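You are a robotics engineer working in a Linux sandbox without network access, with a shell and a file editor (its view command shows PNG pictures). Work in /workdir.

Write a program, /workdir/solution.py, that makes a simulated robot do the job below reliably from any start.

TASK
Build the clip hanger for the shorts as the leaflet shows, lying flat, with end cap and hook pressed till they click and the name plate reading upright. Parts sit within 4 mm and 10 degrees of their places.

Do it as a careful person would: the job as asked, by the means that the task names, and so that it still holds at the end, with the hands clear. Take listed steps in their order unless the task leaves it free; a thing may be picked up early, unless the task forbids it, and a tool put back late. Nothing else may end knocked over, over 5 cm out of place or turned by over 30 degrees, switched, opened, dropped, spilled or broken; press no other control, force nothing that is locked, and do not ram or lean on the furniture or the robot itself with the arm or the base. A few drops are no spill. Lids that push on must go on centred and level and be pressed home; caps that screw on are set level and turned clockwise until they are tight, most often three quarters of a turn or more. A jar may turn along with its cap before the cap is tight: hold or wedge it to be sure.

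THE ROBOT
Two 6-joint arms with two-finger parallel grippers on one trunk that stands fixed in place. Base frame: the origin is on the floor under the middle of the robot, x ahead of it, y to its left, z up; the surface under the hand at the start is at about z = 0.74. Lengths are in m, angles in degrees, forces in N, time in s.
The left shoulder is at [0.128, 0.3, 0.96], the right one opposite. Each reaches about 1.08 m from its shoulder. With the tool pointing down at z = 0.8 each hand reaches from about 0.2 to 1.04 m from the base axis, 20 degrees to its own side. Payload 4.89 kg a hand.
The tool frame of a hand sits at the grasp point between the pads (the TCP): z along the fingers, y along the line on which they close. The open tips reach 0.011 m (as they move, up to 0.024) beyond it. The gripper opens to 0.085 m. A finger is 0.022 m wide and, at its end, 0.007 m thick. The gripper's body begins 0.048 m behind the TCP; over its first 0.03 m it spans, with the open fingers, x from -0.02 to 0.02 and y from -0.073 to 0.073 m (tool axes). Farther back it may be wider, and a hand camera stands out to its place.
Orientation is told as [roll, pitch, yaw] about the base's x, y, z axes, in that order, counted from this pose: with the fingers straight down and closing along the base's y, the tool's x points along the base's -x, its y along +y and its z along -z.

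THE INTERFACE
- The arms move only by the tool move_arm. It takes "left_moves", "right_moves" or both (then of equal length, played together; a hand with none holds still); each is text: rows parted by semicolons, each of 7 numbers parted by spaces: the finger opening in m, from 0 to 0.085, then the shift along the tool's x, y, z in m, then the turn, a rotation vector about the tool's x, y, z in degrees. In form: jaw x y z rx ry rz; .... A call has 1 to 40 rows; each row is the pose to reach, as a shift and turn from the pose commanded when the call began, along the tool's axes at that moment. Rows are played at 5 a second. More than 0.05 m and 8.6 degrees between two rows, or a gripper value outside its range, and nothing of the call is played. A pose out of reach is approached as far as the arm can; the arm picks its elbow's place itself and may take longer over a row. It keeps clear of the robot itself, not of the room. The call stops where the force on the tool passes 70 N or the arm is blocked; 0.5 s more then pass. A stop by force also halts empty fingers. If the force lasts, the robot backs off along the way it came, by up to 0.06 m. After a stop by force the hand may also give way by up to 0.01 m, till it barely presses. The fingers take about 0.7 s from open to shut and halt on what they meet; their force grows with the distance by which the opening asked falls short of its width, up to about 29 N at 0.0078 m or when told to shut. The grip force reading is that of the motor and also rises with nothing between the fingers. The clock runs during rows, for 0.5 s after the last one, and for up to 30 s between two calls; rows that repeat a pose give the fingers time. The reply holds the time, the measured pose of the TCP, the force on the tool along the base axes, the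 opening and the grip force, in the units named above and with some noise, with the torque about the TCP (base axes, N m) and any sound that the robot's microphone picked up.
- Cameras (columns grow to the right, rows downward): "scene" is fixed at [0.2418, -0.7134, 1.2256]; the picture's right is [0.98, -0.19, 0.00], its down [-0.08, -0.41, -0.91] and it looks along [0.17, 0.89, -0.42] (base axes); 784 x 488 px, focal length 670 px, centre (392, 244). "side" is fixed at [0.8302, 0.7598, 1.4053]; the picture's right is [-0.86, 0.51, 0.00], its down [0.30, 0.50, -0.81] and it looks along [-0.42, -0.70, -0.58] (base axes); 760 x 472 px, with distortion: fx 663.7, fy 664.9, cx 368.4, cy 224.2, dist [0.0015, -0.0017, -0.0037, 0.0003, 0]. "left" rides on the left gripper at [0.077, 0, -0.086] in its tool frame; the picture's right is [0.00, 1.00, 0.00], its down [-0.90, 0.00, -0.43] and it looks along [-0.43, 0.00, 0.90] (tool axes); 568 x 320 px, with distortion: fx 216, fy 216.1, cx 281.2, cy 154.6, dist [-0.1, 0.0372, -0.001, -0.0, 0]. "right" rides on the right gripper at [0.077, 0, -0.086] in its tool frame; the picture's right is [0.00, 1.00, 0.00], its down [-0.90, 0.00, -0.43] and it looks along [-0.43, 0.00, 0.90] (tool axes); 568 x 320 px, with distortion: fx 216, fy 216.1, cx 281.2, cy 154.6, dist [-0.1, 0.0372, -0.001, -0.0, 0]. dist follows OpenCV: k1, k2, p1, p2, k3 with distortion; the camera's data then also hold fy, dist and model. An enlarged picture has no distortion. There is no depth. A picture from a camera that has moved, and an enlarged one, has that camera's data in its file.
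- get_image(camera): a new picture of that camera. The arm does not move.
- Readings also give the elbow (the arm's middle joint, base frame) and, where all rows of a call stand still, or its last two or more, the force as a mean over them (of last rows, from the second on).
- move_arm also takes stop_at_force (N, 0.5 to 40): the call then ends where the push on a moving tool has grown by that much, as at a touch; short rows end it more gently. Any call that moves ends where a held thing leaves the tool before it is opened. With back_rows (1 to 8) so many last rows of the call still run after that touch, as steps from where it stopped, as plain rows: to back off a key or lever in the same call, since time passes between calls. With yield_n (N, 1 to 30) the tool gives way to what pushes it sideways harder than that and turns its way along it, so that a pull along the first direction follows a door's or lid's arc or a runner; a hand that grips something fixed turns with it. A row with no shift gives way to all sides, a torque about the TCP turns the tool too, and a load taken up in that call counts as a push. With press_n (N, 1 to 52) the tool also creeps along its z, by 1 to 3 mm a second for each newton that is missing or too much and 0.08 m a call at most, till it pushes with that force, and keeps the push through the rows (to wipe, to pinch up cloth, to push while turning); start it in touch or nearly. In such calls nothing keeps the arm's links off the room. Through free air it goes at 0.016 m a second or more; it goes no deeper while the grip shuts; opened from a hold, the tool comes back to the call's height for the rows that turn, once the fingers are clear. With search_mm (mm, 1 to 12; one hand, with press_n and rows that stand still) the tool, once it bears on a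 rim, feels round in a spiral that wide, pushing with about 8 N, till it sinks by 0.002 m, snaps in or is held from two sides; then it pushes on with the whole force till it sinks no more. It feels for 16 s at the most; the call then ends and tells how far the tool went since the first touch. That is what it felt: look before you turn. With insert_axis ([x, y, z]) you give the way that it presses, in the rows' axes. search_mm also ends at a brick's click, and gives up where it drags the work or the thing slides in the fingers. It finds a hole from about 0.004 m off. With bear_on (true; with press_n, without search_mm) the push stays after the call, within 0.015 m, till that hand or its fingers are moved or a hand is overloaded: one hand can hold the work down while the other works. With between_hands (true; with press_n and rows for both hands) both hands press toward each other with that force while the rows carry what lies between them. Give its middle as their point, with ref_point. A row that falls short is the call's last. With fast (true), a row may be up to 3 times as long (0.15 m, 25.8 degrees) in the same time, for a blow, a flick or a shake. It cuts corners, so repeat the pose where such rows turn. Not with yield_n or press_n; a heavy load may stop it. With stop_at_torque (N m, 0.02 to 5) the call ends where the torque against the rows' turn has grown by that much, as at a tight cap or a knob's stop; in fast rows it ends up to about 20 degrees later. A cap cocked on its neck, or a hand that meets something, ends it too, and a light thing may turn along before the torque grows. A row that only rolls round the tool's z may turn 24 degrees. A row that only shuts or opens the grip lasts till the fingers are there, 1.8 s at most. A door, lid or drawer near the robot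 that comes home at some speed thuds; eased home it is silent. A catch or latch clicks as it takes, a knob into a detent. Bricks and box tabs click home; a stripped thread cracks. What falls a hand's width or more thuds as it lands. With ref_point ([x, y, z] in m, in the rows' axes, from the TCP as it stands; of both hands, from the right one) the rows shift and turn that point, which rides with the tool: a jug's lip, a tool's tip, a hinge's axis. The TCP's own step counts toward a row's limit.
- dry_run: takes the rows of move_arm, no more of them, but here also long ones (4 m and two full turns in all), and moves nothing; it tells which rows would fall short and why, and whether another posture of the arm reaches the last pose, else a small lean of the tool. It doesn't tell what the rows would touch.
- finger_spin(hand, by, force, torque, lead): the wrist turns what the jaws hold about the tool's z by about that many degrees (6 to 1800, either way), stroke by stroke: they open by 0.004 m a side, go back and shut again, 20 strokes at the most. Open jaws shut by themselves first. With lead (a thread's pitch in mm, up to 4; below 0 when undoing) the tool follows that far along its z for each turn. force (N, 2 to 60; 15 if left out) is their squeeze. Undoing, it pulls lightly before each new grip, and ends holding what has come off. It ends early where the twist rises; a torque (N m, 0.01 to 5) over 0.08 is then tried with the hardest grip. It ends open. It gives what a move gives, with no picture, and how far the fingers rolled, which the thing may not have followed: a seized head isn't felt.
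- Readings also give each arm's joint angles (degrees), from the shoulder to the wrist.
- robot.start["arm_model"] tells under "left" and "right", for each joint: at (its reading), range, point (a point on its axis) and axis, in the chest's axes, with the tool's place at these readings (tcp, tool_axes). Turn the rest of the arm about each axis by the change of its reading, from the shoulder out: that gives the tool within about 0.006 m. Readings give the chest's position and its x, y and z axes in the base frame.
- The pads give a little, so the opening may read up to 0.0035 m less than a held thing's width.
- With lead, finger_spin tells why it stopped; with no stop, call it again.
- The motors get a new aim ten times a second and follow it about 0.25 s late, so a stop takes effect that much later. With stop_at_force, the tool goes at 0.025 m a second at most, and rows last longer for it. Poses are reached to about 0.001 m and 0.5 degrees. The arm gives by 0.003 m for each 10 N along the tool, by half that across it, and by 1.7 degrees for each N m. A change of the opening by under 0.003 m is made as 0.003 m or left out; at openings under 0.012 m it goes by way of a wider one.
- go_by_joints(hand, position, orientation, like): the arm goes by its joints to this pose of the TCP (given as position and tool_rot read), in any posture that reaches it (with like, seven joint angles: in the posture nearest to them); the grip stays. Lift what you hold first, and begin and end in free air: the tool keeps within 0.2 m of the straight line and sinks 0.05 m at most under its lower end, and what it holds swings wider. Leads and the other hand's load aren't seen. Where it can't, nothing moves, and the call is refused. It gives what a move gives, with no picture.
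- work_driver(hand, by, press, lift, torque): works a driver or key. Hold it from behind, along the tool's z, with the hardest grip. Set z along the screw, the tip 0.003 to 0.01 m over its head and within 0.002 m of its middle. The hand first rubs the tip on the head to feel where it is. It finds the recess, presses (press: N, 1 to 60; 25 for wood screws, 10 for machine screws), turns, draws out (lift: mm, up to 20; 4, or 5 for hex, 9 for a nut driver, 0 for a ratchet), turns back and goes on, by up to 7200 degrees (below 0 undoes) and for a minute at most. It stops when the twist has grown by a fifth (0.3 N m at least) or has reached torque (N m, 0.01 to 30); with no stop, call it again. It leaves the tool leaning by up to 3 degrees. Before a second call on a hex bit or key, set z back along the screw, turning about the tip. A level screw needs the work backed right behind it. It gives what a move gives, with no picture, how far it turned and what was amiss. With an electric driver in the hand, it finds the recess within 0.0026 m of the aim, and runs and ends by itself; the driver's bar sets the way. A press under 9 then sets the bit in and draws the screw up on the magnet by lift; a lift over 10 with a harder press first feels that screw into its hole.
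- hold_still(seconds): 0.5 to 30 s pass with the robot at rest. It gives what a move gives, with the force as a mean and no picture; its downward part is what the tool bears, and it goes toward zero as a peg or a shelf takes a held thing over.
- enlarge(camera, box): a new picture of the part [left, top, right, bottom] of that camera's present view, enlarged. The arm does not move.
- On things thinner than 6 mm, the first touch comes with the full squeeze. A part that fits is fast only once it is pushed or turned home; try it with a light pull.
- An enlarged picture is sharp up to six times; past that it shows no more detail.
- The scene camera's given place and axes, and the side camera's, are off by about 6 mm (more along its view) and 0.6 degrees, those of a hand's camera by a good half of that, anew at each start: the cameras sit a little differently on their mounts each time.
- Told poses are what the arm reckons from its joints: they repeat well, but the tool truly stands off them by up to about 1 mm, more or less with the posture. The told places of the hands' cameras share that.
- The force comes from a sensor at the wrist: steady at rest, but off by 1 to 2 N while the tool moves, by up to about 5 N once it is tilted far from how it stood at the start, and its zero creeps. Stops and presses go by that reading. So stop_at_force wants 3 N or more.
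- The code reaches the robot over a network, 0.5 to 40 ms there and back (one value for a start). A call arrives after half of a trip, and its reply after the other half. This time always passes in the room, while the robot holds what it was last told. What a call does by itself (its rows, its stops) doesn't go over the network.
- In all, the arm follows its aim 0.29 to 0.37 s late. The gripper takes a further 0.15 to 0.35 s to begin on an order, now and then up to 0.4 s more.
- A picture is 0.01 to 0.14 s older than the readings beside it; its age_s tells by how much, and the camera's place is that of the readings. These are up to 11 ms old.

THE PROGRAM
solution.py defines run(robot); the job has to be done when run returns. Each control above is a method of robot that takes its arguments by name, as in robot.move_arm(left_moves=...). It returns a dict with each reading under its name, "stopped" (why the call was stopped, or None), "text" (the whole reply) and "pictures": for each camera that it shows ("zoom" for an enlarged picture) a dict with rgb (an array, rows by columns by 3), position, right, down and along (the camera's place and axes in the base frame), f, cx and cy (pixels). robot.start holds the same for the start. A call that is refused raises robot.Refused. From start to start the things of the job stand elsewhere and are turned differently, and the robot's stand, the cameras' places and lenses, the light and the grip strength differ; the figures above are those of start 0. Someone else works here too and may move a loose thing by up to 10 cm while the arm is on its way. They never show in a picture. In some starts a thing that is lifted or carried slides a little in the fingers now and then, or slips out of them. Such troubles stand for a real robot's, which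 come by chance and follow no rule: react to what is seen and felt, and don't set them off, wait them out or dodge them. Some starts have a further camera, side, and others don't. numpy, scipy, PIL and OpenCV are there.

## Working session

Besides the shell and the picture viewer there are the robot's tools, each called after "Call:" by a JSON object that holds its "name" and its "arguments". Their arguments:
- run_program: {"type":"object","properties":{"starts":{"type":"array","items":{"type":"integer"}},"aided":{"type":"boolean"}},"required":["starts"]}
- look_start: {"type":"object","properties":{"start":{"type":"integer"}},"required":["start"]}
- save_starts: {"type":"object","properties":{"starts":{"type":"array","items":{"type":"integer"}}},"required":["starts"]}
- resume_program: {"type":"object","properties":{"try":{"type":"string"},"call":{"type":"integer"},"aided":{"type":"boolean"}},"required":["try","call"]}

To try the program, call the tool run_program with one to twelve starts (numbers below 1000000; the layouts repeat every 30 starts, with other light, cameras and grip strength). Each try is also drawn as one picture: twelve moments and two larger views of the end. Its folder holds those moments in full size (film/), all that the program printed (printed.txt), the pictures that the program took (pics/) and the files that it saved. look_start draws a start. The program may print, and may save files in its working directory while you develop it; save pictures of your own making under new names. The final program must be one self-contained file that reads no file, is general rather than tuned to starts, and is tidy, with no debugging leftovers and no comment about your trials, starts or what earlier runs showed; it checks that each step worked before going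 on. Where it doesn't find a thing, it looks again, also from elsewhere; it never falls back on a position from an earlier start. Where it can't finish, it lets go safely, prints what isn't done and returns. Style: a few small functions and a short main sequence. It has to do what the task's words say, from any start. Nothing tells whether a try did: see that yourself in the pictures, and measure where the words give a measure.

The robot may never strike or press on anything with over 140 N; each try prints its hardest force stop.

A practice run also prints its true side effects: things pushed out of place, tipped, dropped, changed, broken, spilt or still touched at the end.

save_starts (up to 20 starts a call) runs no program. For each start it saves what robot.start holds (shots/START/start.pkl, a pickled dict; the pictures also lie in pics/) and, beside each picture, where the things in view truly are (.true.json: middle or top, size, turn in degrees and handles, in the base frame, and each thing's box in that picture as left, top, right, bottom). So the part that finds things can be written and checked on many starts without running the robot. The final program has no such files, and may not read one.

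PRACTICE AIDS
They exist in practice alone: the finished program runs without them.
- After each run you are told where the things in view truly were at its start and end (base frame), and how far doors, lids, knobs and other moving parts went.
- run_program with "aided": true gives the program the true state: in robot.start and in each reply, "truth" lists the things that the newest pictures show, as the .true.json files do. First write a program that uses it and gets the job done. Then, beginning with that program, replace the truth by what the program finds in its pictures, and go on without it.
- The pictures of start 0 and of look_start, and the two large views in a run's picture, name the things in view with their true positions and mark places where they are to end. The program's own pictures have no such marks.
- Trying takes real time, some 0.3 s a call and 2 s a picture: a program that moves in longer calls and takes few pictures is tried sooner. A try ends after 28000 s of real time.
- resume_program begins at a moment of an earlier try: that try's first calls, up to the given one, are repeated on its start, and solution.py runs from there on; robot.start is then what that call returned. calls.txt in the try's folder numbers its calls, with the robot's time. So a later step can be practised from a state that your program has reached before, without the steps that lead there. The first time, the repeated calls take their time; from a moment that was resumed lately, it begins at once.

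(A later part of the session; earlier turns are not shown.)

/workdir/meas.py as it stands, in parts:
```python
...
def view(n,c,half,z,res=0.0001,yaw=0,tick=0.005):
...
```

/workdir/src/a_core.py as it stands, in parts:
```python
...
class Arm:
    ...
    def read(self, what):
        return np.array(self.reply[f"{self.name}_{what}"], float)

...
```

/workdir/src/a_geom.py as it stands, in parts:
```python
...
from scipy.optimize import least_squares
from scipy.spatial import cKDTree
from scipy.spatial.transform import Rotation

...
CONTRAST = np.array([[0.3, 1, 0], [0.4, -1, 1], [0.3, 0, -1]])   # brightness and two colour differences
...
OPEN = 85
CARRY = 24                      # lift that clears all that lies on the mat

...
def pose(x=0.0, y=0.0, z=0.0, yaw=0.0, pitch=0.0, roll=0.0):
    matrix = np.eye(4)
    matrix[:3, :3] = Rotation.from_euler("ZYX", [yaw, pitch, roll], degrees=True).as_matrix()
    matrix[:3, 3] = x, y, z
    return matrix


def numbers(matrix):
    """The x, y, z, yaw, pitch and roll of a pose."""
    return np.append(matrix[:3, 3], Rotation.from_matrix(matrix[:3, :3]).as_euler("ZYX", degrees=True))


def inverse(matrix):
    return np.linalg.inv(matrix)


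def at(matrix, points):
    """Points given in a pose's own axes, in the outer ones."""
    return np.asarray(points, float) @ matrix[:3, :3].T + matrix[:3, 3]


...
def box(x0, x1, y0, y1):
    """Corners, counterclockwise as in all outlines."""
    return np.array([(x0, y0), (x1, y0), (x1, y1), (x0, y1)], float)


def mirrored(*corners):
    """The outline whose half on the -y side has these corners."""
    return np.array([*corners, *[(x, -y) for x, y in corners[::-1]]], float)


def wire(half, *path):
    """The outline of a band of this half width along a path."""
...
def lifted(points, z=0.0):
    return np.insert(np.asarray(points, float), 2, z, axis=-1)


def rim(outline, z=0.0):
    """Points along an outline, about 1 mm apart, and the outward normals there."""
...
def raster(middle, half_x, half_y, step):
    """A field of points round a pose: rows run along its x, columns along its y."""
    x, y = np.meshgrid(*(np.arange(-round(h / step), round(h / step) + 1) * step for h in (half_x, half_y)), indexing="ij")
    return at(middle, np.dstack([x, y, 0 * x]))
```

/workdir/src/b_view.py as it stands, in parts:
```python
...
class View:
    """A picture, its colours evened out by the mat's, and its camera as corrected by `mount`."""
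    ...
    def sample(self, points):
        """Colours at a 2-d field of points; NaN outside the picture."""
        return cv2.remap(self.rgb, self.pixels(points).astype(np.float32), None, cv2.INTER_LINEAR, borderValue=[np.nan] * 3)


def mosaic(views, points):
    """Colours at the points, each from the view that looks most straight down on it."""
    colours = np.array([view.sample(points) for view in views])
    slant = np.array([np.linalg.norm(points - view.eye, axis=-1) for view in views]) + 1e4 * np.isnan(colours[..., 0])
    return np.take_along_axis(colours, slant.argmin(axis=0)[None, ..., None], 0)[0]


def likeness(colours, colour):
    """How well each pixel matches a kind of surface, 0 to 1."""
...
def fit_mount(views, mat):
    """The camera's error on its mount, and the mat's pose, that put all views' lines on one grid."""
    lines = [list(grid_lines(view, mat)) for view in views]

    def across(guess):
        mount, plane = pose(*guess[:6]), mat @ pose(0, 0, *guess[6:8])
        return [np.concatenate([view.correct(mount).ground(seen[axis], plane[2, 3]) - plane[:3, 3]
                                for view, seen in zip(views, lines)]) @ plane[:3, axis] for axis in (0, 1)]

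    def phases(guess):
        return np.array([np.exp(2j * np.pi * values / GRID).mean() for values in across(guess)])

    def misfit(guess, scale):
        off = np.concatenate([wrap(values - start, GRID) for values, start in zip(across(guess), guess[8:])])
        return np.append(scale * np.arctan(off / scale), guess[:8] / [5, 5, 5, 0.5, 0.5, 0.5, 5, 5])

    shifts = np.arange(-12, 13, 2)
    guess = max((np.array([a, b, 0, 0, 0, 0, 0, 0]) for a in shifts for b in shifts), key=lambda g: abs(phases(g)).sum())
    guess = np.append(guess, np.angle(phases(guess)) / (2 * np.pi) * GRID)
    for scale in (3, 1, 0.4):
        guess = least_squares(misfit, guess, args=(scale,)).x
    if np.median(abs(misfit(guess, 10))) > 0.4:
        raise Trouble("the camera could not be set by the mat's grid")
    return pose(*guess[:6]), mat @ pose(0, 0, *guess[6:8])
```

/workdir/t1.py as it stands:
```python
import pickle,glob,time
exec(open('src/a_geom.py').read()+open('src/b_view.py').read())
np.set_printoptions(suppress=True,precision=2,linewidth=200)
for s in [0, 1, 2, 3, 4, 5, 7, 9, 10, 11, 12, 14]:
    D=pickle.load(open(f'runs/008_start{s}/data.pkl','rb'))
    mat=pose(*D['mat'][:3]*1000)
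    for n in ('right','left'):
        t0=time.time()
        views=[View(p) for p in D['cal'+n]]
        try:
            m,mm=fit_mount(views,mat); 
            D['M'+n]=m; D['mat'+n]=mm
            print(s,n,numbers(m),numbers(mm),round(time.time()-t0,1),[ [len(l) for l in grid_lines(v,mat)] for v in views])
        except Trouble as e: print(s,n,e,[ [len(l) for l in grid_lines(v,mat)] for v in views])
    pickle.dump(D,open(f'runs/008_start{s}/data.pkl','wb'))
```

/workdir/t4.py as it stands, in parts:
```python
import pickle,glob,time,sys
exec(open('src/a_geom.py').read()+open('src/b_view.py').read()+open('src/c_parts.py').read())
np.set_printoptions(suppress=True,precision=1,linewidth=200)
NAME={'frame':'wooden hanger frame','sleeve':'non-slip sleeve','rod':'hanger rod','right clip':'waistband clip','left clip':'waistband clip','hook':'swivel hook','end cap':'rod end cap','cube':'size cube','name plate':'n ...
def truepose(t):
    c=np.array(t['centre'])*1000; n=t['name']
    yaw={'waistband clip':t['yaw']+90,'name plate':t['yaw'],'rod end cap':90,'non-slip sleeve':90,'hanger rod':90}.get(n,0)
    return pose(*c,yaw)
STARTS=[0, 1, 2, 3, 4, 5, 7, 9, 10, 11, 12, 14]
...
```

View /workdir/pics/a.png

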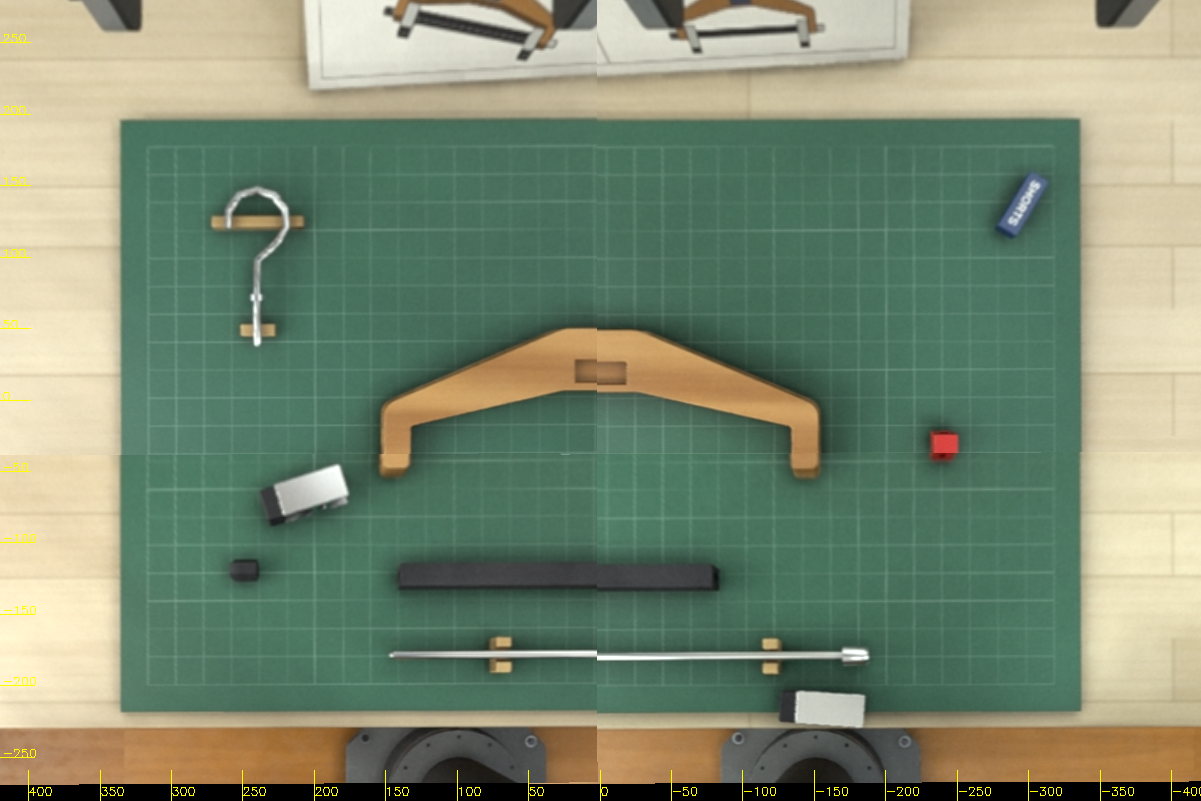

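View /workdir/pics/m.png

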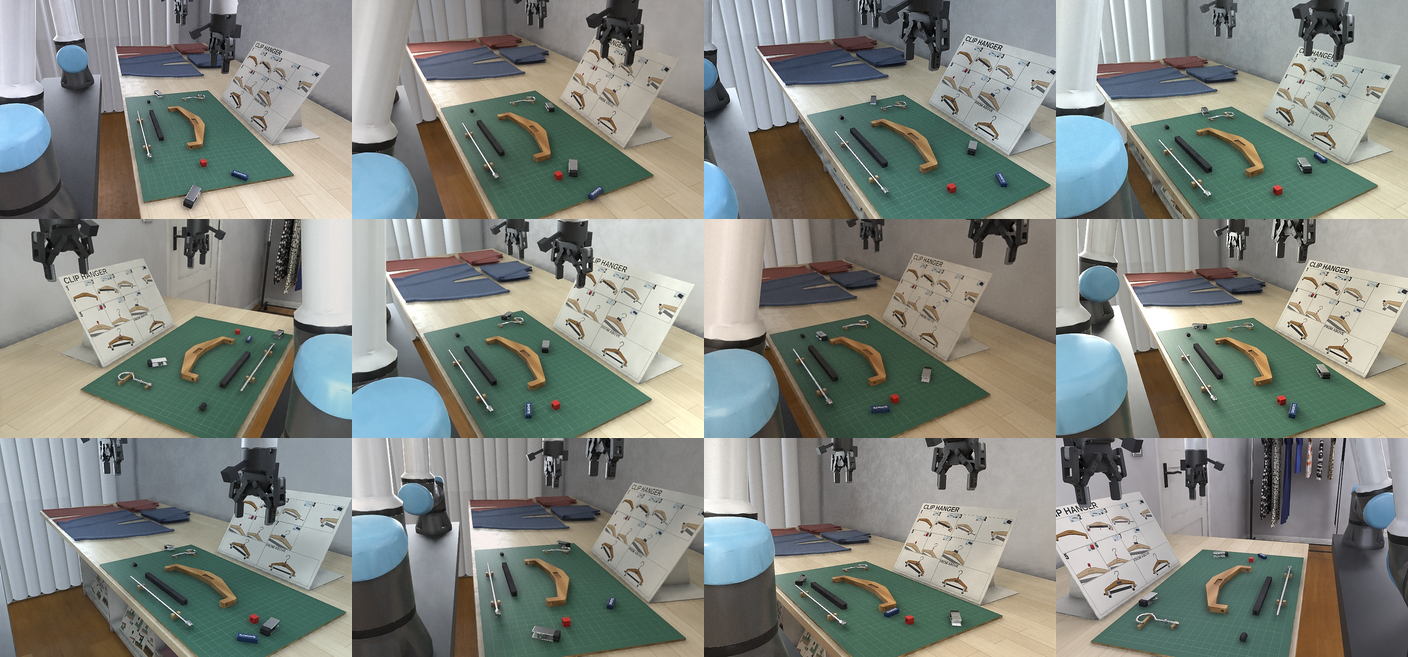

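```bash
cd /workdir; mv src/a_core.py old/a_core_m.py; mv src/t_*.py old/ 2>/dev/null
python3 - <<'E'
import re
s=open('src/a_geom.py').read()
s=s.replace("from scipy.spatial import cKDTree\n","")
s=s.replace("CARRY = 24                      # lift that clears all that lies on the mat","CARRY = 30                      # height of the fingertips at which a load clears all on the mat")
s=s.rstrip()+'''


def room(outlines, points):
    """How far each point lies outside all of the outlines, seen from above."""
    corner = np.array([-200, -1000])
    free = np.ones((2000, 1600), np.uint8)
    for outline in outlines:
        cv2.fillPoly(free, [np.int32(np.round(outline[:, :2] - corner))], 0)
    x, y = np.moveaxis(np.int32(np.round(points[..., :2] - corner)), -1, 0)
    return cv2.distanceTransform(free, cv2.DIST_L2, 5)[y, x]

'''
open('src/a_geom.py','w').write(s)
s=open('src/b_view.py').read()
s=s.replace("""    shifts = np.arange(-12, 13, 2)
    guess = max((np.array([a, b, 0, 0, 0, 0, 0, 0]) for a in shifts for b in shifts), key=lambda g: abs(phases(g)).sum())
""","""    shifts = [np.array([a, b, 0, 0, 0, 0, 0, 0]) for a in range(-12, 13, 2) for b in range(-12, 13, 2)]
    guess = max(shifts, key=lambda shift: abs(phases(shift)).sum() - shift @ shift / 1000)
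""")
open('src/b_view.py','w').write(s)
E
cat > src/c_parts.py <<'E'

# ---------------------------------------------------------------- parts

@dataclass(eq=False)
class Part:
    """A part of the hanger. Its origin lies at half its height, on the axis of its hole or pin."""
    name: str
    colour: str
    outline: np.ndarray
    top: float                  # height over the origin at which the outline is seen
    rise: float                 # height of the origin over the mat before it is built in
    seat: np.ndarray            # pose in the frame's axes when the hanger is built
    zone: np.ndarray = None     # what has to be free to fit it, in the frame's axes
    grip: np.ndarray = None     # pose of the fingertips in the part's axes
    width: float = 16           # opening of the fingers then
    period: float = 360         # turn after which it is the same
    marks: tuple = ()           # light and dark on its top, which tell its ends apart
    place: np.ndarray = None    # pose at which it was last seen
    seated: bool = False

    def footprint(self):
        return at(self.place, lifted(self.outline))

    def turns(self, step):
        """The turns to try when looking for it, so fine that its ends move by `step` each time."""
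        period = 180 if self.marks else self.period
        return np.linspace(0, period, 4 * int(np.radians(period) * abs(self.outline).max() / step / 4 + 1), endpoint=False)


def make_parts():
    """The parts in the leaflet's order."""
    frame = mirrored((8, -30), (-16.5, -135), (-50, -135), (-50, -153), (-10, -153), (-3, -151), (1, -146), (50, -30))
    hook = wire(1.9, (-55.3, 0), (5.5, 0), (16.6, -13.7), (27.7, -20.2), (40.6, -20.2), (50.1, -12.1),
                (53.3, 0), (50.1, 12.1), (40.6, 20.2), (27.3, 20.2))
    rod = mirrored((-167.5, -4), (-163.5, -5), (-149.5, -5), (-149.5, -2.1), (164, -2.1), (167.5, -1.3))
    cap = mirrored((-9.5, -7.8), (4.5, -7.8), (9.5, -3.8))
    blank = (" " * 44,) * 5
    text = ("       ###  #  ##  #### ##### ##### ####    ",
            "      ##    #  ## #   # ##  #   #  ##       ",
            "       ###  ##### #   # #####   #   ####    ",
            "          # #  ## #   # ## ##   #      #    ",
            "       ###  #  ##  ###  ##  #   #   ####    ")
    return [Part("frame", "wood", frame, 7.7, 8, pose()),
            Part("sleeve", "black", box(-111, 111, -8, 8), 7.7, 8, pose(-40, yaw=90),
                 box(-70, -10, -135, 135), pose(z=-5), period=180),
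            *[Part(f"{side} clip", "grey", box(-29, 29, -10.8, 10.8), 8, 8, pose(-50, y),
                   box(-85, -20, y - 32, y + 32), pose(-17, 0, -5), 22, marks=(" ####",))
              for side, y in (("right", -123), ("left", 123))],
            Part("rod", "metal", rod, 1.1, 13, pose(-40, -3.5, yaw=90),
                 box(-68, -12, -520, 170), pose(-47, 0, -5.5), 6, marks=("#" + " " * 17, "#" * 18, "#" + " " * 17)),
            Part("end cap", "black", cap, 0, 6.8, pose(-40, 162.5, yaw=90),
                 box(-68, -12, -205, 205), pose(4, 0, -4.8), 15.5, marks=("     #", *["      "] * 3, "     #")),
            Part("cube", "red", box(-8, 8, -8, 8), 7.7, 8, pose(58.7),
                 box(50, 80, -30, 30), pose(4.5, 0, -5), period=180),
            Part("hook", "metal", hook, 0.9, 10, pose(90),
                 box(-30, 190, -40, 40), pose(-7.8, 0, -4.5, pitch=10), 5),
            Part("name plate", "blue", box(-22, 22, -7.5, 7.5), 5.7, 6, pose(21, z=9, yaw=-90),
                 box(10, 32, -25, 25), pose(), 15, marks=blank + text + blank)]


def stencil(outline, yaw, step):
    """Weights that average over an outline, and weights that average over a border round it."""
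    half = int((np.linalg.norm(outline, axis=1).max() + 8) / step)
    corners = at(pose(yaw=yaw), lifted(outline))[:, 1::-1] / step + half
    fine = cv2.fillPoly(np.zeros((6 * half + 3,) * 2, np.uint8), [np.round(3 * corners + 1).astype(np.int32)], 255)
    inside = cv2.resize(fine, (2 * half + 1,) * 2, interpolation=cv2.INTER_AREA).astype(np.float32)
    gap = cv2.distanceTransform((inside < 64).astype(np.uint8), cv2.DIST_L2, 3) * step
    border = ((gap > 2.5) & (gap < 7)).astype(np.float32)
    return inside / inside.sum(), border / border.sum()


def match(views, part, middle, half, step, turns, others):
    """Score and pose of a part's best match in a level field round a pose, leaving out the other parts."""
    field = raster(middle @ pose(z=part.top), *half, step)
    colours = mosaic(views, field)
    free = room([other.footprint() for other in others], field) > step
    fit = likeness(colours, part.colour) * free
    clean = 1 - np.maximum(fit, likeness(colours, "grey") * free) - np.isnan(colours[..., 0])
    found = []
    for yaw in turns:
        scores = sum(cv2.filter2D(image, -1, weights, borderType=cv2.BORDER_CONSTANT)
                     for image, weights in zip((fit, clean), stencil(part.outline, yaw, step))) - 1
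        found.append((scores.max(), yaw, np.unravel_index(scores.argmax(), scores.shape)))
    score, yaw, cell = max(found)
    return score, right_way(views, part, middle @ pose(*at(inverse(middle), field[cell])[:2], yaw=yaw))


def right_way(views, part, place):
    """The pose or its reverse, whichever the light and dark on the part's top agree with."""
    if not part.marks:
        return place
    marks = np.array([[sign == "#" for sign in row] for row in part.marks[::-1]], float).T
    light = mosaic(views, raster(place @ pose(z=part.top), *part.outline.max(axis=0), 0.25))[..., 1]
    light = cv2.resize(np.log(np.nan_to_num(light) + 8), marks.shape[::-1], interpolation=cv2.INTER_AREA)
    return place if (light * (marks - marks[::-1, ::-1])).sum() > 0 else place @ pose(yaw=180)


def edges(view, part, place, reach):
    """Points of a part's outline, where the picture shows its edge beside them, and which way is out."""
    points, normals = rim(part.outline, part.top)
    world, out = at(place, points), normals @ place[:3, :3].T
    sight = (view.eye - world) / (view.eye - world)[:, 2:]
    offsets = np.arange(-reach - 1.5, reach + 1.6, 0.1)
    colours = view.sample(world[:, None] + out[:, None] * offsets[:, None])
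    seen = ~np.isnan(colours).any(axis=(1, 2)) & ((sight * out).sum(axis=1) * part.top < 0.5)
    colours = gaussian_filter1d(np.nan_to_num(colours), 1, axis=0)
    blur = max(2.5, 7 * (view.eye[2] - place[2, 3]) / view.focal)
    change = np.linalg.norm(gaussian_filter1d(colours, blur, axis=1, order=1) @ CONTRAST, axis=-1)
    inside = likeness(gaussian_filter1d(colours, blur, axis=1), part.colour)
    score = change[:, 15:-15] * inside[:, 5:-25] * (1.3 - inside[:, 25:-5])
    found = offsets[15:-15][score.argmax(axis=1)]
    found[score.max(axis=1) < 0.2] = np.nan
    return points[seen], (world + out * found[:, None])[seen], out[seen]


def refine(views, part, place, level=True):
    """Fits a part's outline to the edges in the views. Gives the pose and the share of the outline that fits."""
    spread = np.array([20, 20, 0.001, 20, 0.001, 0.001] if level else [20, 20, 10, 20, 5, 3])
    for reach in (3, 2, 1.5, 1):
        seen = [(view.eye, *edges(view, part, place, reach)) for view in views]

        def misfit(change, scale):
            offs = []
            for eye, points, found, out in seen:
                world = at(place @ pose(*change * spread), points)
                level_with = eye + (world - eye) * (found[:, 2:] - eye[2]) / (world[:, 2:] - eye[2])
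                offs.append(np.nan_to_num(((found - level_with) * out).sum(axis=1), nan=reach))
            return np.append(scale * np.arctan(np.concatenate(offs) / scale), 3 * change)

        change = least_squares(misfit, np.zeros(6), args=(reach / 3,)).x
        offs = misfit(change, 10)[:-6]
        place = place @ pose(*change * spread)
    return place, np.sum(abs(offs) < 0.6) / max(len(offs), 20)

E
cat > t5.py <<'E'
from t4 import *
ims=[]; res={}
for s in STARTS:
    D=pickle.load(open(f'runs/008_start{s}/data.pkl','rb'))
    for t,n,p in D['close']:
        v=View(p,D['M'+n]); T=truepose(t); T[2,3]+=D['mat'+n][2,3]-746
        part=[q for q in make_parts() if NAME[q.name]==t['name']][0]
        if np.isnan(v.sample(at(T,lifted(part.outline))[None])).any(): continue
        t0=time.time()
        size=np.ptp(part.outline,axis=0).max(); half=abs(part.outline).max(axis=0)+25
        turns=np.arange(-6,6.1,1) if size>100 else part.turns(1.5)
        sc,P=match([v],part,T@pose(3,-2,0,2),half,0.5 if size<100 else 1,turns,[])
        Q,share=refine([v],part,P)
        res.setdefault(t['name'],[]).append(f"{s} {n} sc {sc:.2f} share {share:.2f} coarse {numbers(inverse(T)@P)[[0,1,3]]} fine {numbers(inverse(T)@Q)[[0,1,3]]} {time.time()-t0:.1f}s")
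for k,r in res.items():
    print(k); print('\n'.join('   '+a for a in r))
E
python3 t1.py | cut -c1-130; python3 t5.py
```

```text
0 right [ 4.97  1.42  2.39 -0.26 -0.13 -0.42] [424.    78.   746.24   0.18   0.     0.  ] 1.8 [[348, 353], [291, 279], [253, 260],
0 left [-0.96 -1.81  2.94 -0.2  -0.22  0.04] [424.    78.   746.45   0.07   0.     0.  ] 1.2 [[334, 307], [289, 244], [252, 221], 
1 right [ 3.06  0.3  -1.46  0.3   0.05  0.23] [488.   -26.   746.16  -0.2    0.     0.  ] 1.7 [[385, 335], [303, 254], [250, 244],
1 left [ 0.61  0.41  2.61 -0.04  0.17  0.09] [488.   -26.   745.38   0.02   0.     0.  ] 1.7 [[382, 397], [311, 280], [253, 275], 
2 right [-0.1   1.08  3.91  0.46  0.66  0.03] [488.    20.   745.98   0.19   0.     0.  ] 1.3 [[394, 383], [300, 270], [262, 263],
2 left [ 3.7  -1.79  3.18 -0.51  0.22  0.02] [488.    20.   745.74   0.2    0.     0.  ] 1.2 [[382, 372], [293, 261], [258, 250], 
3 right [-0.32  1.84  2.32 -0.08  0.    0.32] [488.    32.   746.21   0.05   0.     0.  ] 1.2 [[393, 378], [310, 275], [260, 265],
3 left [ 0.72 -3.32  3.89 -0.05  0.05  0.02] [488.    32.   746.2   -0.17   0.     0.  ] 1.5 [[332, 370], [316, 285], [254, 267], 
4 right [-1.68 -1.19 -3.12 -0.06  0.06  0.49] [588.   -72.   745.97   0.13   0.     0.  ] 1.7 [[364, 345], [303, 281], [310, 265],
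4 left [ 0.72  2.01  8.59 -0.   -0.07 -0.06] [588.   -72.   745.49  -0.04   0.     0.  ] 1.7 [[393, 352], [251, 233], [261, 241], 
5 right [-1.94  2.12  6.96  0.44  0.06  0.29] [440.   -20.   745.81   0.16   0.     0.  ] 1.5 [[391, 377], [250, 237], [260, 235],
5 left [-3.39 -1.94  2.9  -0.18  0.15 -0.22] [440.   -20.   746.62  -0.03   0.     0.  ] 1.2 [[379, 361], [299, 268], [256, 256], 
7 right [-1.73 -1.38  2.61  0.32  0.65  0.05] [436.    22.   745.87  -0.07   0.     0.  ] 1.4 [[402, 378], [300, 272], [259, 264],
7 left [-0.57 -1.17 -1.3  -0.34  0.31 -0.28] [436.    22.   745.89   0.06   0.     0.  ] 1.7 [[373, 383], [304, 286], [240, 265], 
9 right [-2.18  4.96 -2.82  0.13  0.24  0.06] [428.   -22.   745.84   0.11   0.     0.  ] 1.7 [[345, 335], [289, 276], [304, 243],
9 left [ 3.97  1.22  1.17  0.54 -0.34  0.  ] [428.   -22.   745.95   0.04   0.     0.  ] 1.7 [[398, 392], [301, 285], [257, 271], 
10 right [-0.96 -0.12 -2.27 -0.26  0.19 -0.02] [484.   -20.   745.89  -0.     0.     0.  ] 1.1 [[322, 367], [297, 284], [307, 242]
10 left [ 2.79 -0.82  3.36 -0.05  0.24  0.21] [484.   -20.   746.51   0.12   0.     0.  ] 1.2 [[309, 349], [293, 271], [299, 253],
11 right [-2.9  -1.   -2.31 -0.02 -0.21 -0.03] [432.   -16.   746.07   0.05   0.     0.  ] 1.3 [[359, 357], [295, 293], [256, 264]
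11 left [ 2.8  -1.85  5.19 -0.28  0.03 -0.4 ] [432.   -16.   746.38   0.34   0.     0.  ] 1.2 [[344, 362], [303, 271], [310, 261],
12 right [-4.08 -4.44 -9.89  0.13  0.11 -0.23] [532.   -16.   746.45  -0.11   0.     0.  ] 1.2 [[300, 337], [298, 296], [246, 265]
12 left [-2.01 -3.49 -3.7  -0.36 -0.04  0.11] [532.   -16.   745.24   0.24   0.     0.  ] 1.2 [[302, 325], [297, 284], [247, 262],
14 right [-1.17  2.86 -2.81  0.21 -0.11 -0.36] [524.   -18.   746.22   0.09   0.     0.  ] 1.6 [[351, 360], [288, 292], [249, 269]
14 left [-1.12  1.99 -8.74  0.02 -0.15  0.18] [524.   -18.   745.43   0.04   0.     0.  ] 1.5 [[336, 330], [296, 275], [235, 267],
non-slip sleeve
   0 right sc 0.97 share 0.98 coarse [-1.1  1.9  0. ] fine [-0.2  0.5  0.2] 0.3s
   2 right sc 0.98 share 1.00 coarse [-0.1  1.9  0. ] fine [-0.1  0.6  0.2] 0.2s
   3 right sc 0.99 share 1.00 coarse [-0.1  0.9  0. ] fine [-0.3 -0.1  0.1] 0.2s
   4 right sc 0.96 share 0.93 coarse [-0.1  0.9  0. ] fine [-0.7  0.4  0.1] 0.2s
   9 right sc 0.96 share 0.93 coarse [-0.1  0.9  0. ] fine [-0.7  0.6  0.1] 0.2s
   10 right sc 0.97 share 0.93 coarse [0.9 1.9 0. ] fine [0.7 1.5 0. ] 0.2s
   11 right sc 0.99 share 1.00 coarse [0.9 0.9 0. ] fine [0.5 0.3 0.1] 0.2s
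   12 right sc 0.99 share 0.99 coarse [0.9 0.9 0. ] fine [ 0.5  0.  -0. ] 0.2s
hanger rod
   0 right sc 0.91 share 0.96 coarse [-2.1  0.8  0. ] fine [-1.7  0.3  0.3] 0.6s
   2 right sc 0.90 share 0.87 coarse [-1.1 -0.1  0. ] fine [-0.8  0.   0.3] 0.4s
   3 right sc 0.82 share 0.96 coarse [-2.1 -0.2  0. ] fine [-0.9 -0.5  0.1] 0.4s
   4 right sc 0.95 share 0.96 coarse [-1.1 -0.1  0. ] fine [-1.4 -0.1  0.2] 0.4s
   9 right sc 0.85 share 0.93 coarse [-3.1 -0.2  0. ] fine [-1.7 -0.4  0.2] 0.4s
   10 right sc 0.96 share 0.80 coarse [-2.1  0.8  0. ] fine [-1.7  0.5  0.2] 0.4s
   11 right sc 0.86 share 0.90 coarse [-2.1 -0.2  0. ] fine [-1.4 -0.1  0.1] 0.4s
   12 right sc 0.94 share 0.85 coarse [-1.1 -0.1  0. ] fine [-1.6 -0.2 -0.1] 0.3s
wooden hanger frame
   0 right sc 0.91 share 0.97 coarse [-2.  -2.2  0. ] fine [-0.6  0.1  0.2] 0.6s
   2 right sc 0.89 share 0.99 coarse [-1.9 -4.2 -1. ] fine [-0.1  0.1  0.2] 0.4s
   3 right sc 0.91 share 0.97 coarse [-1.  -1.1  0. ] fine [0.1 0.1 0. ] 0.4s
   4 right sc 0.91 share 0.97 coarse [-2.  -2.2  0. ] fine [-0.2 -0.5  0.1] 0.4s
   9 right sc 0.91 share 0.97 coarse [-2.  -2.2  0. ] fine [-0.1 -0.8  0.1] 0.4s
   10 right sc 0.91 share 0.97 coarse [-2.1  1.8  0. ] fine [-0.8  0.2 -0.3] 0.4s
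   12 right sc 0.91 share 0.97 coarse [-2.1  1.8  0. ] fine [-0.2  0.5 -0.2] 0.4s
waistband clip
   0 left sc 0.98 share 0.98 coarse [ 1.9 -0.  -0.8] fine [1.9 0.1 0.4] 0.8s
   1 left sc 0.97 share 0.97 coarse [ 0.4  1.4 -0.8] fine [0.6 1.2 0.1] 0.5s
   3 left sc 0.98 share 0.78 coarse [ 1.5 -1.6 -0.8] fine [ 1.3 -1.8 -0.7] 0.5s
   4 left sc 0.96 share 0.86 coarse [-0.1  0.4 -0.8] fine [-0.3  0.7 -0.4] 0.5s
   5 right sc 0.98 share 0.99 coarse [ 0.4 -0.1 -0.8] fine [0.2 0.  0.4] 0.5s
   7 left sc 0.96 share 0.84 coarse [ 1.  -1.1 -0.8] fine [ 0.5 -1.3 -0.1] 0.5s
   9 right sc 0.96 share 0.96 coarse [-0.6 -0.6 -0.8] fine [-0.7 -0.5  0.3] 0.5s
   9 left sc 0.98 share 0.97 coarse [ 1.  -1.6 -0.8] fine [ 0.6 -1.4 -0.3] 0.5s
   10 right sc 0.94 share 0.98 coarse [-0.1  0.4 -0.8] fine [-0.4  0.  -0.5] 0.5s
   10 left sc 0.97 share 0.83 coarse [ 0.9 -0.6 -0.8] fine [ 0.9 -0.4  0.5] 0.5s
   11 right sc 0.98 share 0.97 coarse [-0.1 -0.1 -0.8] fine [-0.1  0.  -0.3] 0.5s
   11 left sc 0.96 share 0.94 coarse [ 2.4 -0.  -0.8] fine [1.8 0.1 0.6] 0.5s
   12 right sc 0.01 share 0.17 coarse [-6.5 -2.3 92. ] fine [-1.5 -2.6 67.3] 0.6s
   14 left sc 0.96 share 0.86 coarse [ 1.  -1.1 -0.8] fine [ 0.9 -0.9 -0.3] 0.8s
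rod end cap
   0 left sc 0.93 share 0.94 coarse [-2.1 -0.2  2. ] fine [-1.1 -0.2  0.1] 0.2s
   1 left sc 0.95 share 0.71 coarse [-0.5 -1.6  2. ] fine [-0.9 -1.5 -0. ] 0.2s
   3 left sc 0.95 share 0.92 coarse [ 0.5 -1.6  2. ] fine [ 1.4 -1.4 -0.1] 0.1s
   7 left sc 0.95 share 0.73 coarse [0.4 1.9 2. ] fine [-0.6  1.7  0.1] 0.2s
   10 left sc 0.95 share 0.73 coarse [-0.  -1.6  2. ] fine [-0.7 -1.5  0.2] 0.2s
   11 left sc 0.96 share 0.73 coarse [0.9 0.4 2. ] fine [0.4 0.2 0.4] 0.2s
   14 left sc 0.94 share 0.79 coarse [-1.1  0.4  2. ] fine [-0.3  0.5  0.2] 0.2s
swivel hook
   0 left sc 0.92 share 0.79 coarse [-1.  -1.1  0. ] fine [-0.6 -1.   0.1] 0.1s
   1 left sc 0.87 share 0.84 coarse [ 0.9 -0.1  0. ] fine [0.5 0.1 0.2] 0.1s
   3 left sc 0.94 share 0.75 coarse [0.9 0.9 0. ] fine [ 1.2  1.1 -0.2] 0.1s
   4 left sc 0.87 share 0.83 coarse [-0.1  0.9  0. ] fine [0.2 0.4 0.1] 0.1s
   7 left sc 0.90 share 0.87 coarse [-3.1  0.8  0. ] fine [-2.2  0.4  0. ] 0.1s
   9 left sc 0.81 share 0.87 coarse [ 0.9 -0.1  0. ] fine [ 1.  -0.3  0.2] 0.1s
   10 left sc 0.92 share 0.80 coarse [-0.1  0.9  0. ] fine [0.6 0.6 0.1] 0.2s
   11 left sc 0.92 share 0.84 coarse [-1.1  1.9  0. ] fine [-0.7  1.8  0.4] 0.2s
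   14 left sc 0.86 share 0.77 coarse [-1.  -1.1  0. ] fine [-1.2 -0.7 -0.2] 0.2s
name plate
   5 right sc 0.78 share 0.95 coarse [  -0.1    0.4 -178. ] fine [  0.2   0.1 179.9] 0.3s
   9 right sc 0.77 share 1.00 coarse [   0.9    0.4 -178. ] fine [   0.8    0.3 -179.5] 0.3s
   10 right sc 0.75 share 1.00 coarse [ -0.1  -0.6 178.2] fine [ -0.1  -0.5 179.7] 0.3s
   11 right sc 0.79 share 0.97 coarse [ -0.1  -0.1 178.2] fine [ -0.   -0.3 179.8] 0.3s
   12 right sc 0.73 share 1.00 coarse [  1.4  -0.6 178.2] fine [ -0.3  -0.3 179.7] 0.3s
size cube
   11 right sc 0.97 share 1.00 coarse [-0.6  0.4 92. ] fine [-0.   0.3 90.1] 0.1s
   12 right sc 0.92 share 1.00 coarse [-1.6  0.3 92. ] fine [ 0.3  0.2 89.8] 0.1s
```

```bash
cd /workdir; cat > t8.py <<'E'
from t4 import *
ims=[]; L=[]
for s in STARTS:
    D=pickle.load(open(f'runs/008_start{s}/data.pkl','rb'))
    for t,n,p in D['close']:
        if t['name']!='name plate': continue
        v=View(p,D['M'+n]); T=truepose(t); T[2,3]+=D['mat'+n][2,3]-746
        part=make_parts()[-1]
        Q,share=refine([v],part,T)
        im=v.sample(raster(Q@pose(z=part.top),22,7.5,0.125))
        if np.isnan(im).mean()>0.02 or share<0.7: continue
        im=np.nan_to_num(im).swapaxes(0,1)[::-1]
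        ims.append(im); L.append(im[...,1])
m=np.mean(ims,axis=0)
ims.append(m)
while len(ims)%3: ims.append(0*m)
cv2.imwrite('pics/a.png',np.vstack([np.hstack(ims[i:i+3]) for i in range(0,len(ims),3)]).clip(0,255).astype(np.uint8)[...,::-1])
g=cv2.resize(np.mean(L,axis=0),(44,15),interpolation=cv2.INTER_AREA)
for r in g: print('"'+''.join('#' if x>135 else ' ' for x in r)+'"')
print(np.percentile(g,[10,50,90,99]))
E
python3 t8.py
```

```text
"                                            "
"                                            "
"                                            "
"                                            "
"      ###  #      ##   ####  ####  ##       "
"     #######  ## ##### ##### #### ####      "
"     ##   ##  ####   # #  ##  ##  ##        "
"      ############   # #####  ##   ###      "
"     #  ####  ####  ## #  #   ##  #  ##     "
"     #######  ## ##### #  ##  ##  ####      "
"                                            "
"                                            "
"                                            "
"                                            "
"                                            "
[ 67.2  74.8 191.4 236.2]
```

View /workdir/pics/a.png

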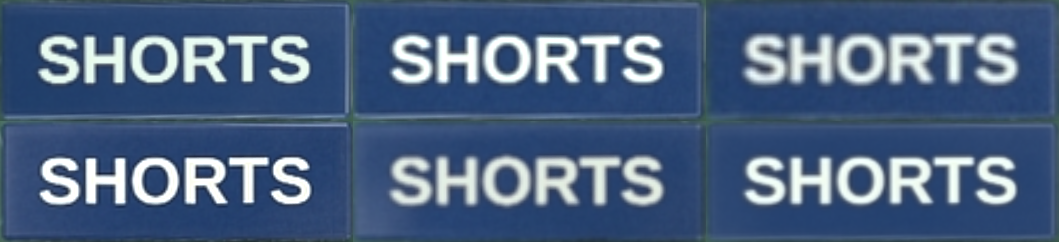

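```bash
cd /workdir; python3 - <<'E'
s=open('src/c_parts.py').read()
a=s.index('    blank = (" " * 44,) * 5'); b=s.index('    return [Part("frame"')
s=s[:a]+'''    text = ("      ###  #   #  ###  ####  ##### ###      ",
            "     ## ## #   # ## ## #  ##   #  ## ##     ",
            "     ##    #   # #   # #  ##   #  ##        ",
            "      #### ##### #   # ####    #   ####     ",
            "     #   # #   # ## ## #  #    #  #   #     ",
            "      ###  #   #  ###  #  ##   #   ###      ")
    label = (" " * 44,) * 4 + text + (" " * 44,) * 5
'''+s[b:]
s=s.replace("marks=blank + text + blank","marks=label")
a=s.index('    marks = np.array([[sign'); b=s.index('def edges')
s=s[:a]+'''    half = part.outline.max(axis=0)
    light = np.nan_to_num(mosaic(views, raster(place @ pose(z=part.top), *half + 1, 0.25)))[..., 1]
    marks = np.float32([[sign == "#" for sign in row] for row in part.marks[::-1]]).T
    marks = cv2.GaussianBlur(cv2.resize(marks, np.int32(8 * half[::-1]), interpolation=cv2.INTER_NEAREST), (0, 0), 1.5)
    ahead, reverse = (cv2.matchTemplate(light, way, cv2.TM_CCOEFF_NORMED).max() for way in (marks, marks[::-1, ::-1]))
    DBG.append((ahead,reverse))
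    return place if ahead > reverse else place @ pose(yaw=180)


'''+s[b:]
open('src/c_parts.py','w').write(s)
E
cat > t9.py <<'E'
import t4
from t4 import *
t4.DBG=DBG=[]
res={}
for s in STARTS:
    D=pickle.load(open(f'runs/008_start{s}/data.pkl','rb'))
    for t,n,p in D['close']:
        v=View(p,D['M'+n]); T=truepose(t); T[2,3]+=D['mat'+n][2,3]-746
        part=[q for q in make_parts() if NAME[q.name]==t['name']][0]
        if not part.marks or np.isnan(v.sample(at(T,lifted(part.outline))[None])).any(): continue
        Q,share=refine([v],part,T)
        if share<0.5: continue
        right_way([v],part,Q); a=DBG[-1]; right_way([v],part,Q@pose(0.6,0.4,0,2 if 'rod' != part.name else 0)); b=DBG[-1]
        res.setdefault(t['name'],[]).append(f"{a[0]:.2f}/{a[1]:.2f} ({b[0]:.2f}/{b[1]:.2f})")
for k,r in res.items(): print(k,*r,sep='  ')
E
python3 t9.py
```

```text
hanger rod  0.86/0.81 (0.86/0.81)  0.82/0.76 (0.82/0.77)  0.84/0.78 (0.84/0.78)  0.87/0.79 (0.88/0.79)  0.84/0.80 (0.84/0.80)  0.85/0.74 (0.85/0.74)  0.86/0.77 (0.87/0.77)  0.86/0.74 (0.86/0.74)
waistband clip  0.54/-0.53 (0.53/-0.52)  0.60/-0.63 (0.59/-0.60)  0.57/-0.37 (0.55/-0.38)  0.49/-0.44 (0.48/-0.46)  0.57/-0.10 (0.55/-0.12)  0.60/-0.58 (0.59/-0.53)  0.61/-0.04 (0.59/-0.03)  0.51/-0.09 (0.50/-0.11)  0.57/-0.77 (0.56/-0.71)  0.56/-0.52 (0.53/-0.53)  0.62/-0.45 (0.60/-0.43)  0.66/-0.42 (0.65/-0.37)  0.48/-0.58 (0.47/-0.52)
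rod end cap  0.55/-0.13 (0.55/-0.16)  0.60/0.12 (0.61/-0.03)  0.46/0.22 (0.55/0.06)  0.51/0.30 (0.58/0.13)  0.48/0.29 (0.56/0.12)  0.56/0.37 (0.64/0.22)  0.61/-0.09 (0.60/-0.12)
name plate  0.81/0.54 (0.75/0.48)  0.84/0.56 (0.77/0.50)  0.89/0.63 (0.84/0.57)  0.80/0.49 (0.72/0.44)  0.88/0.58 (0.80/0.51)
```

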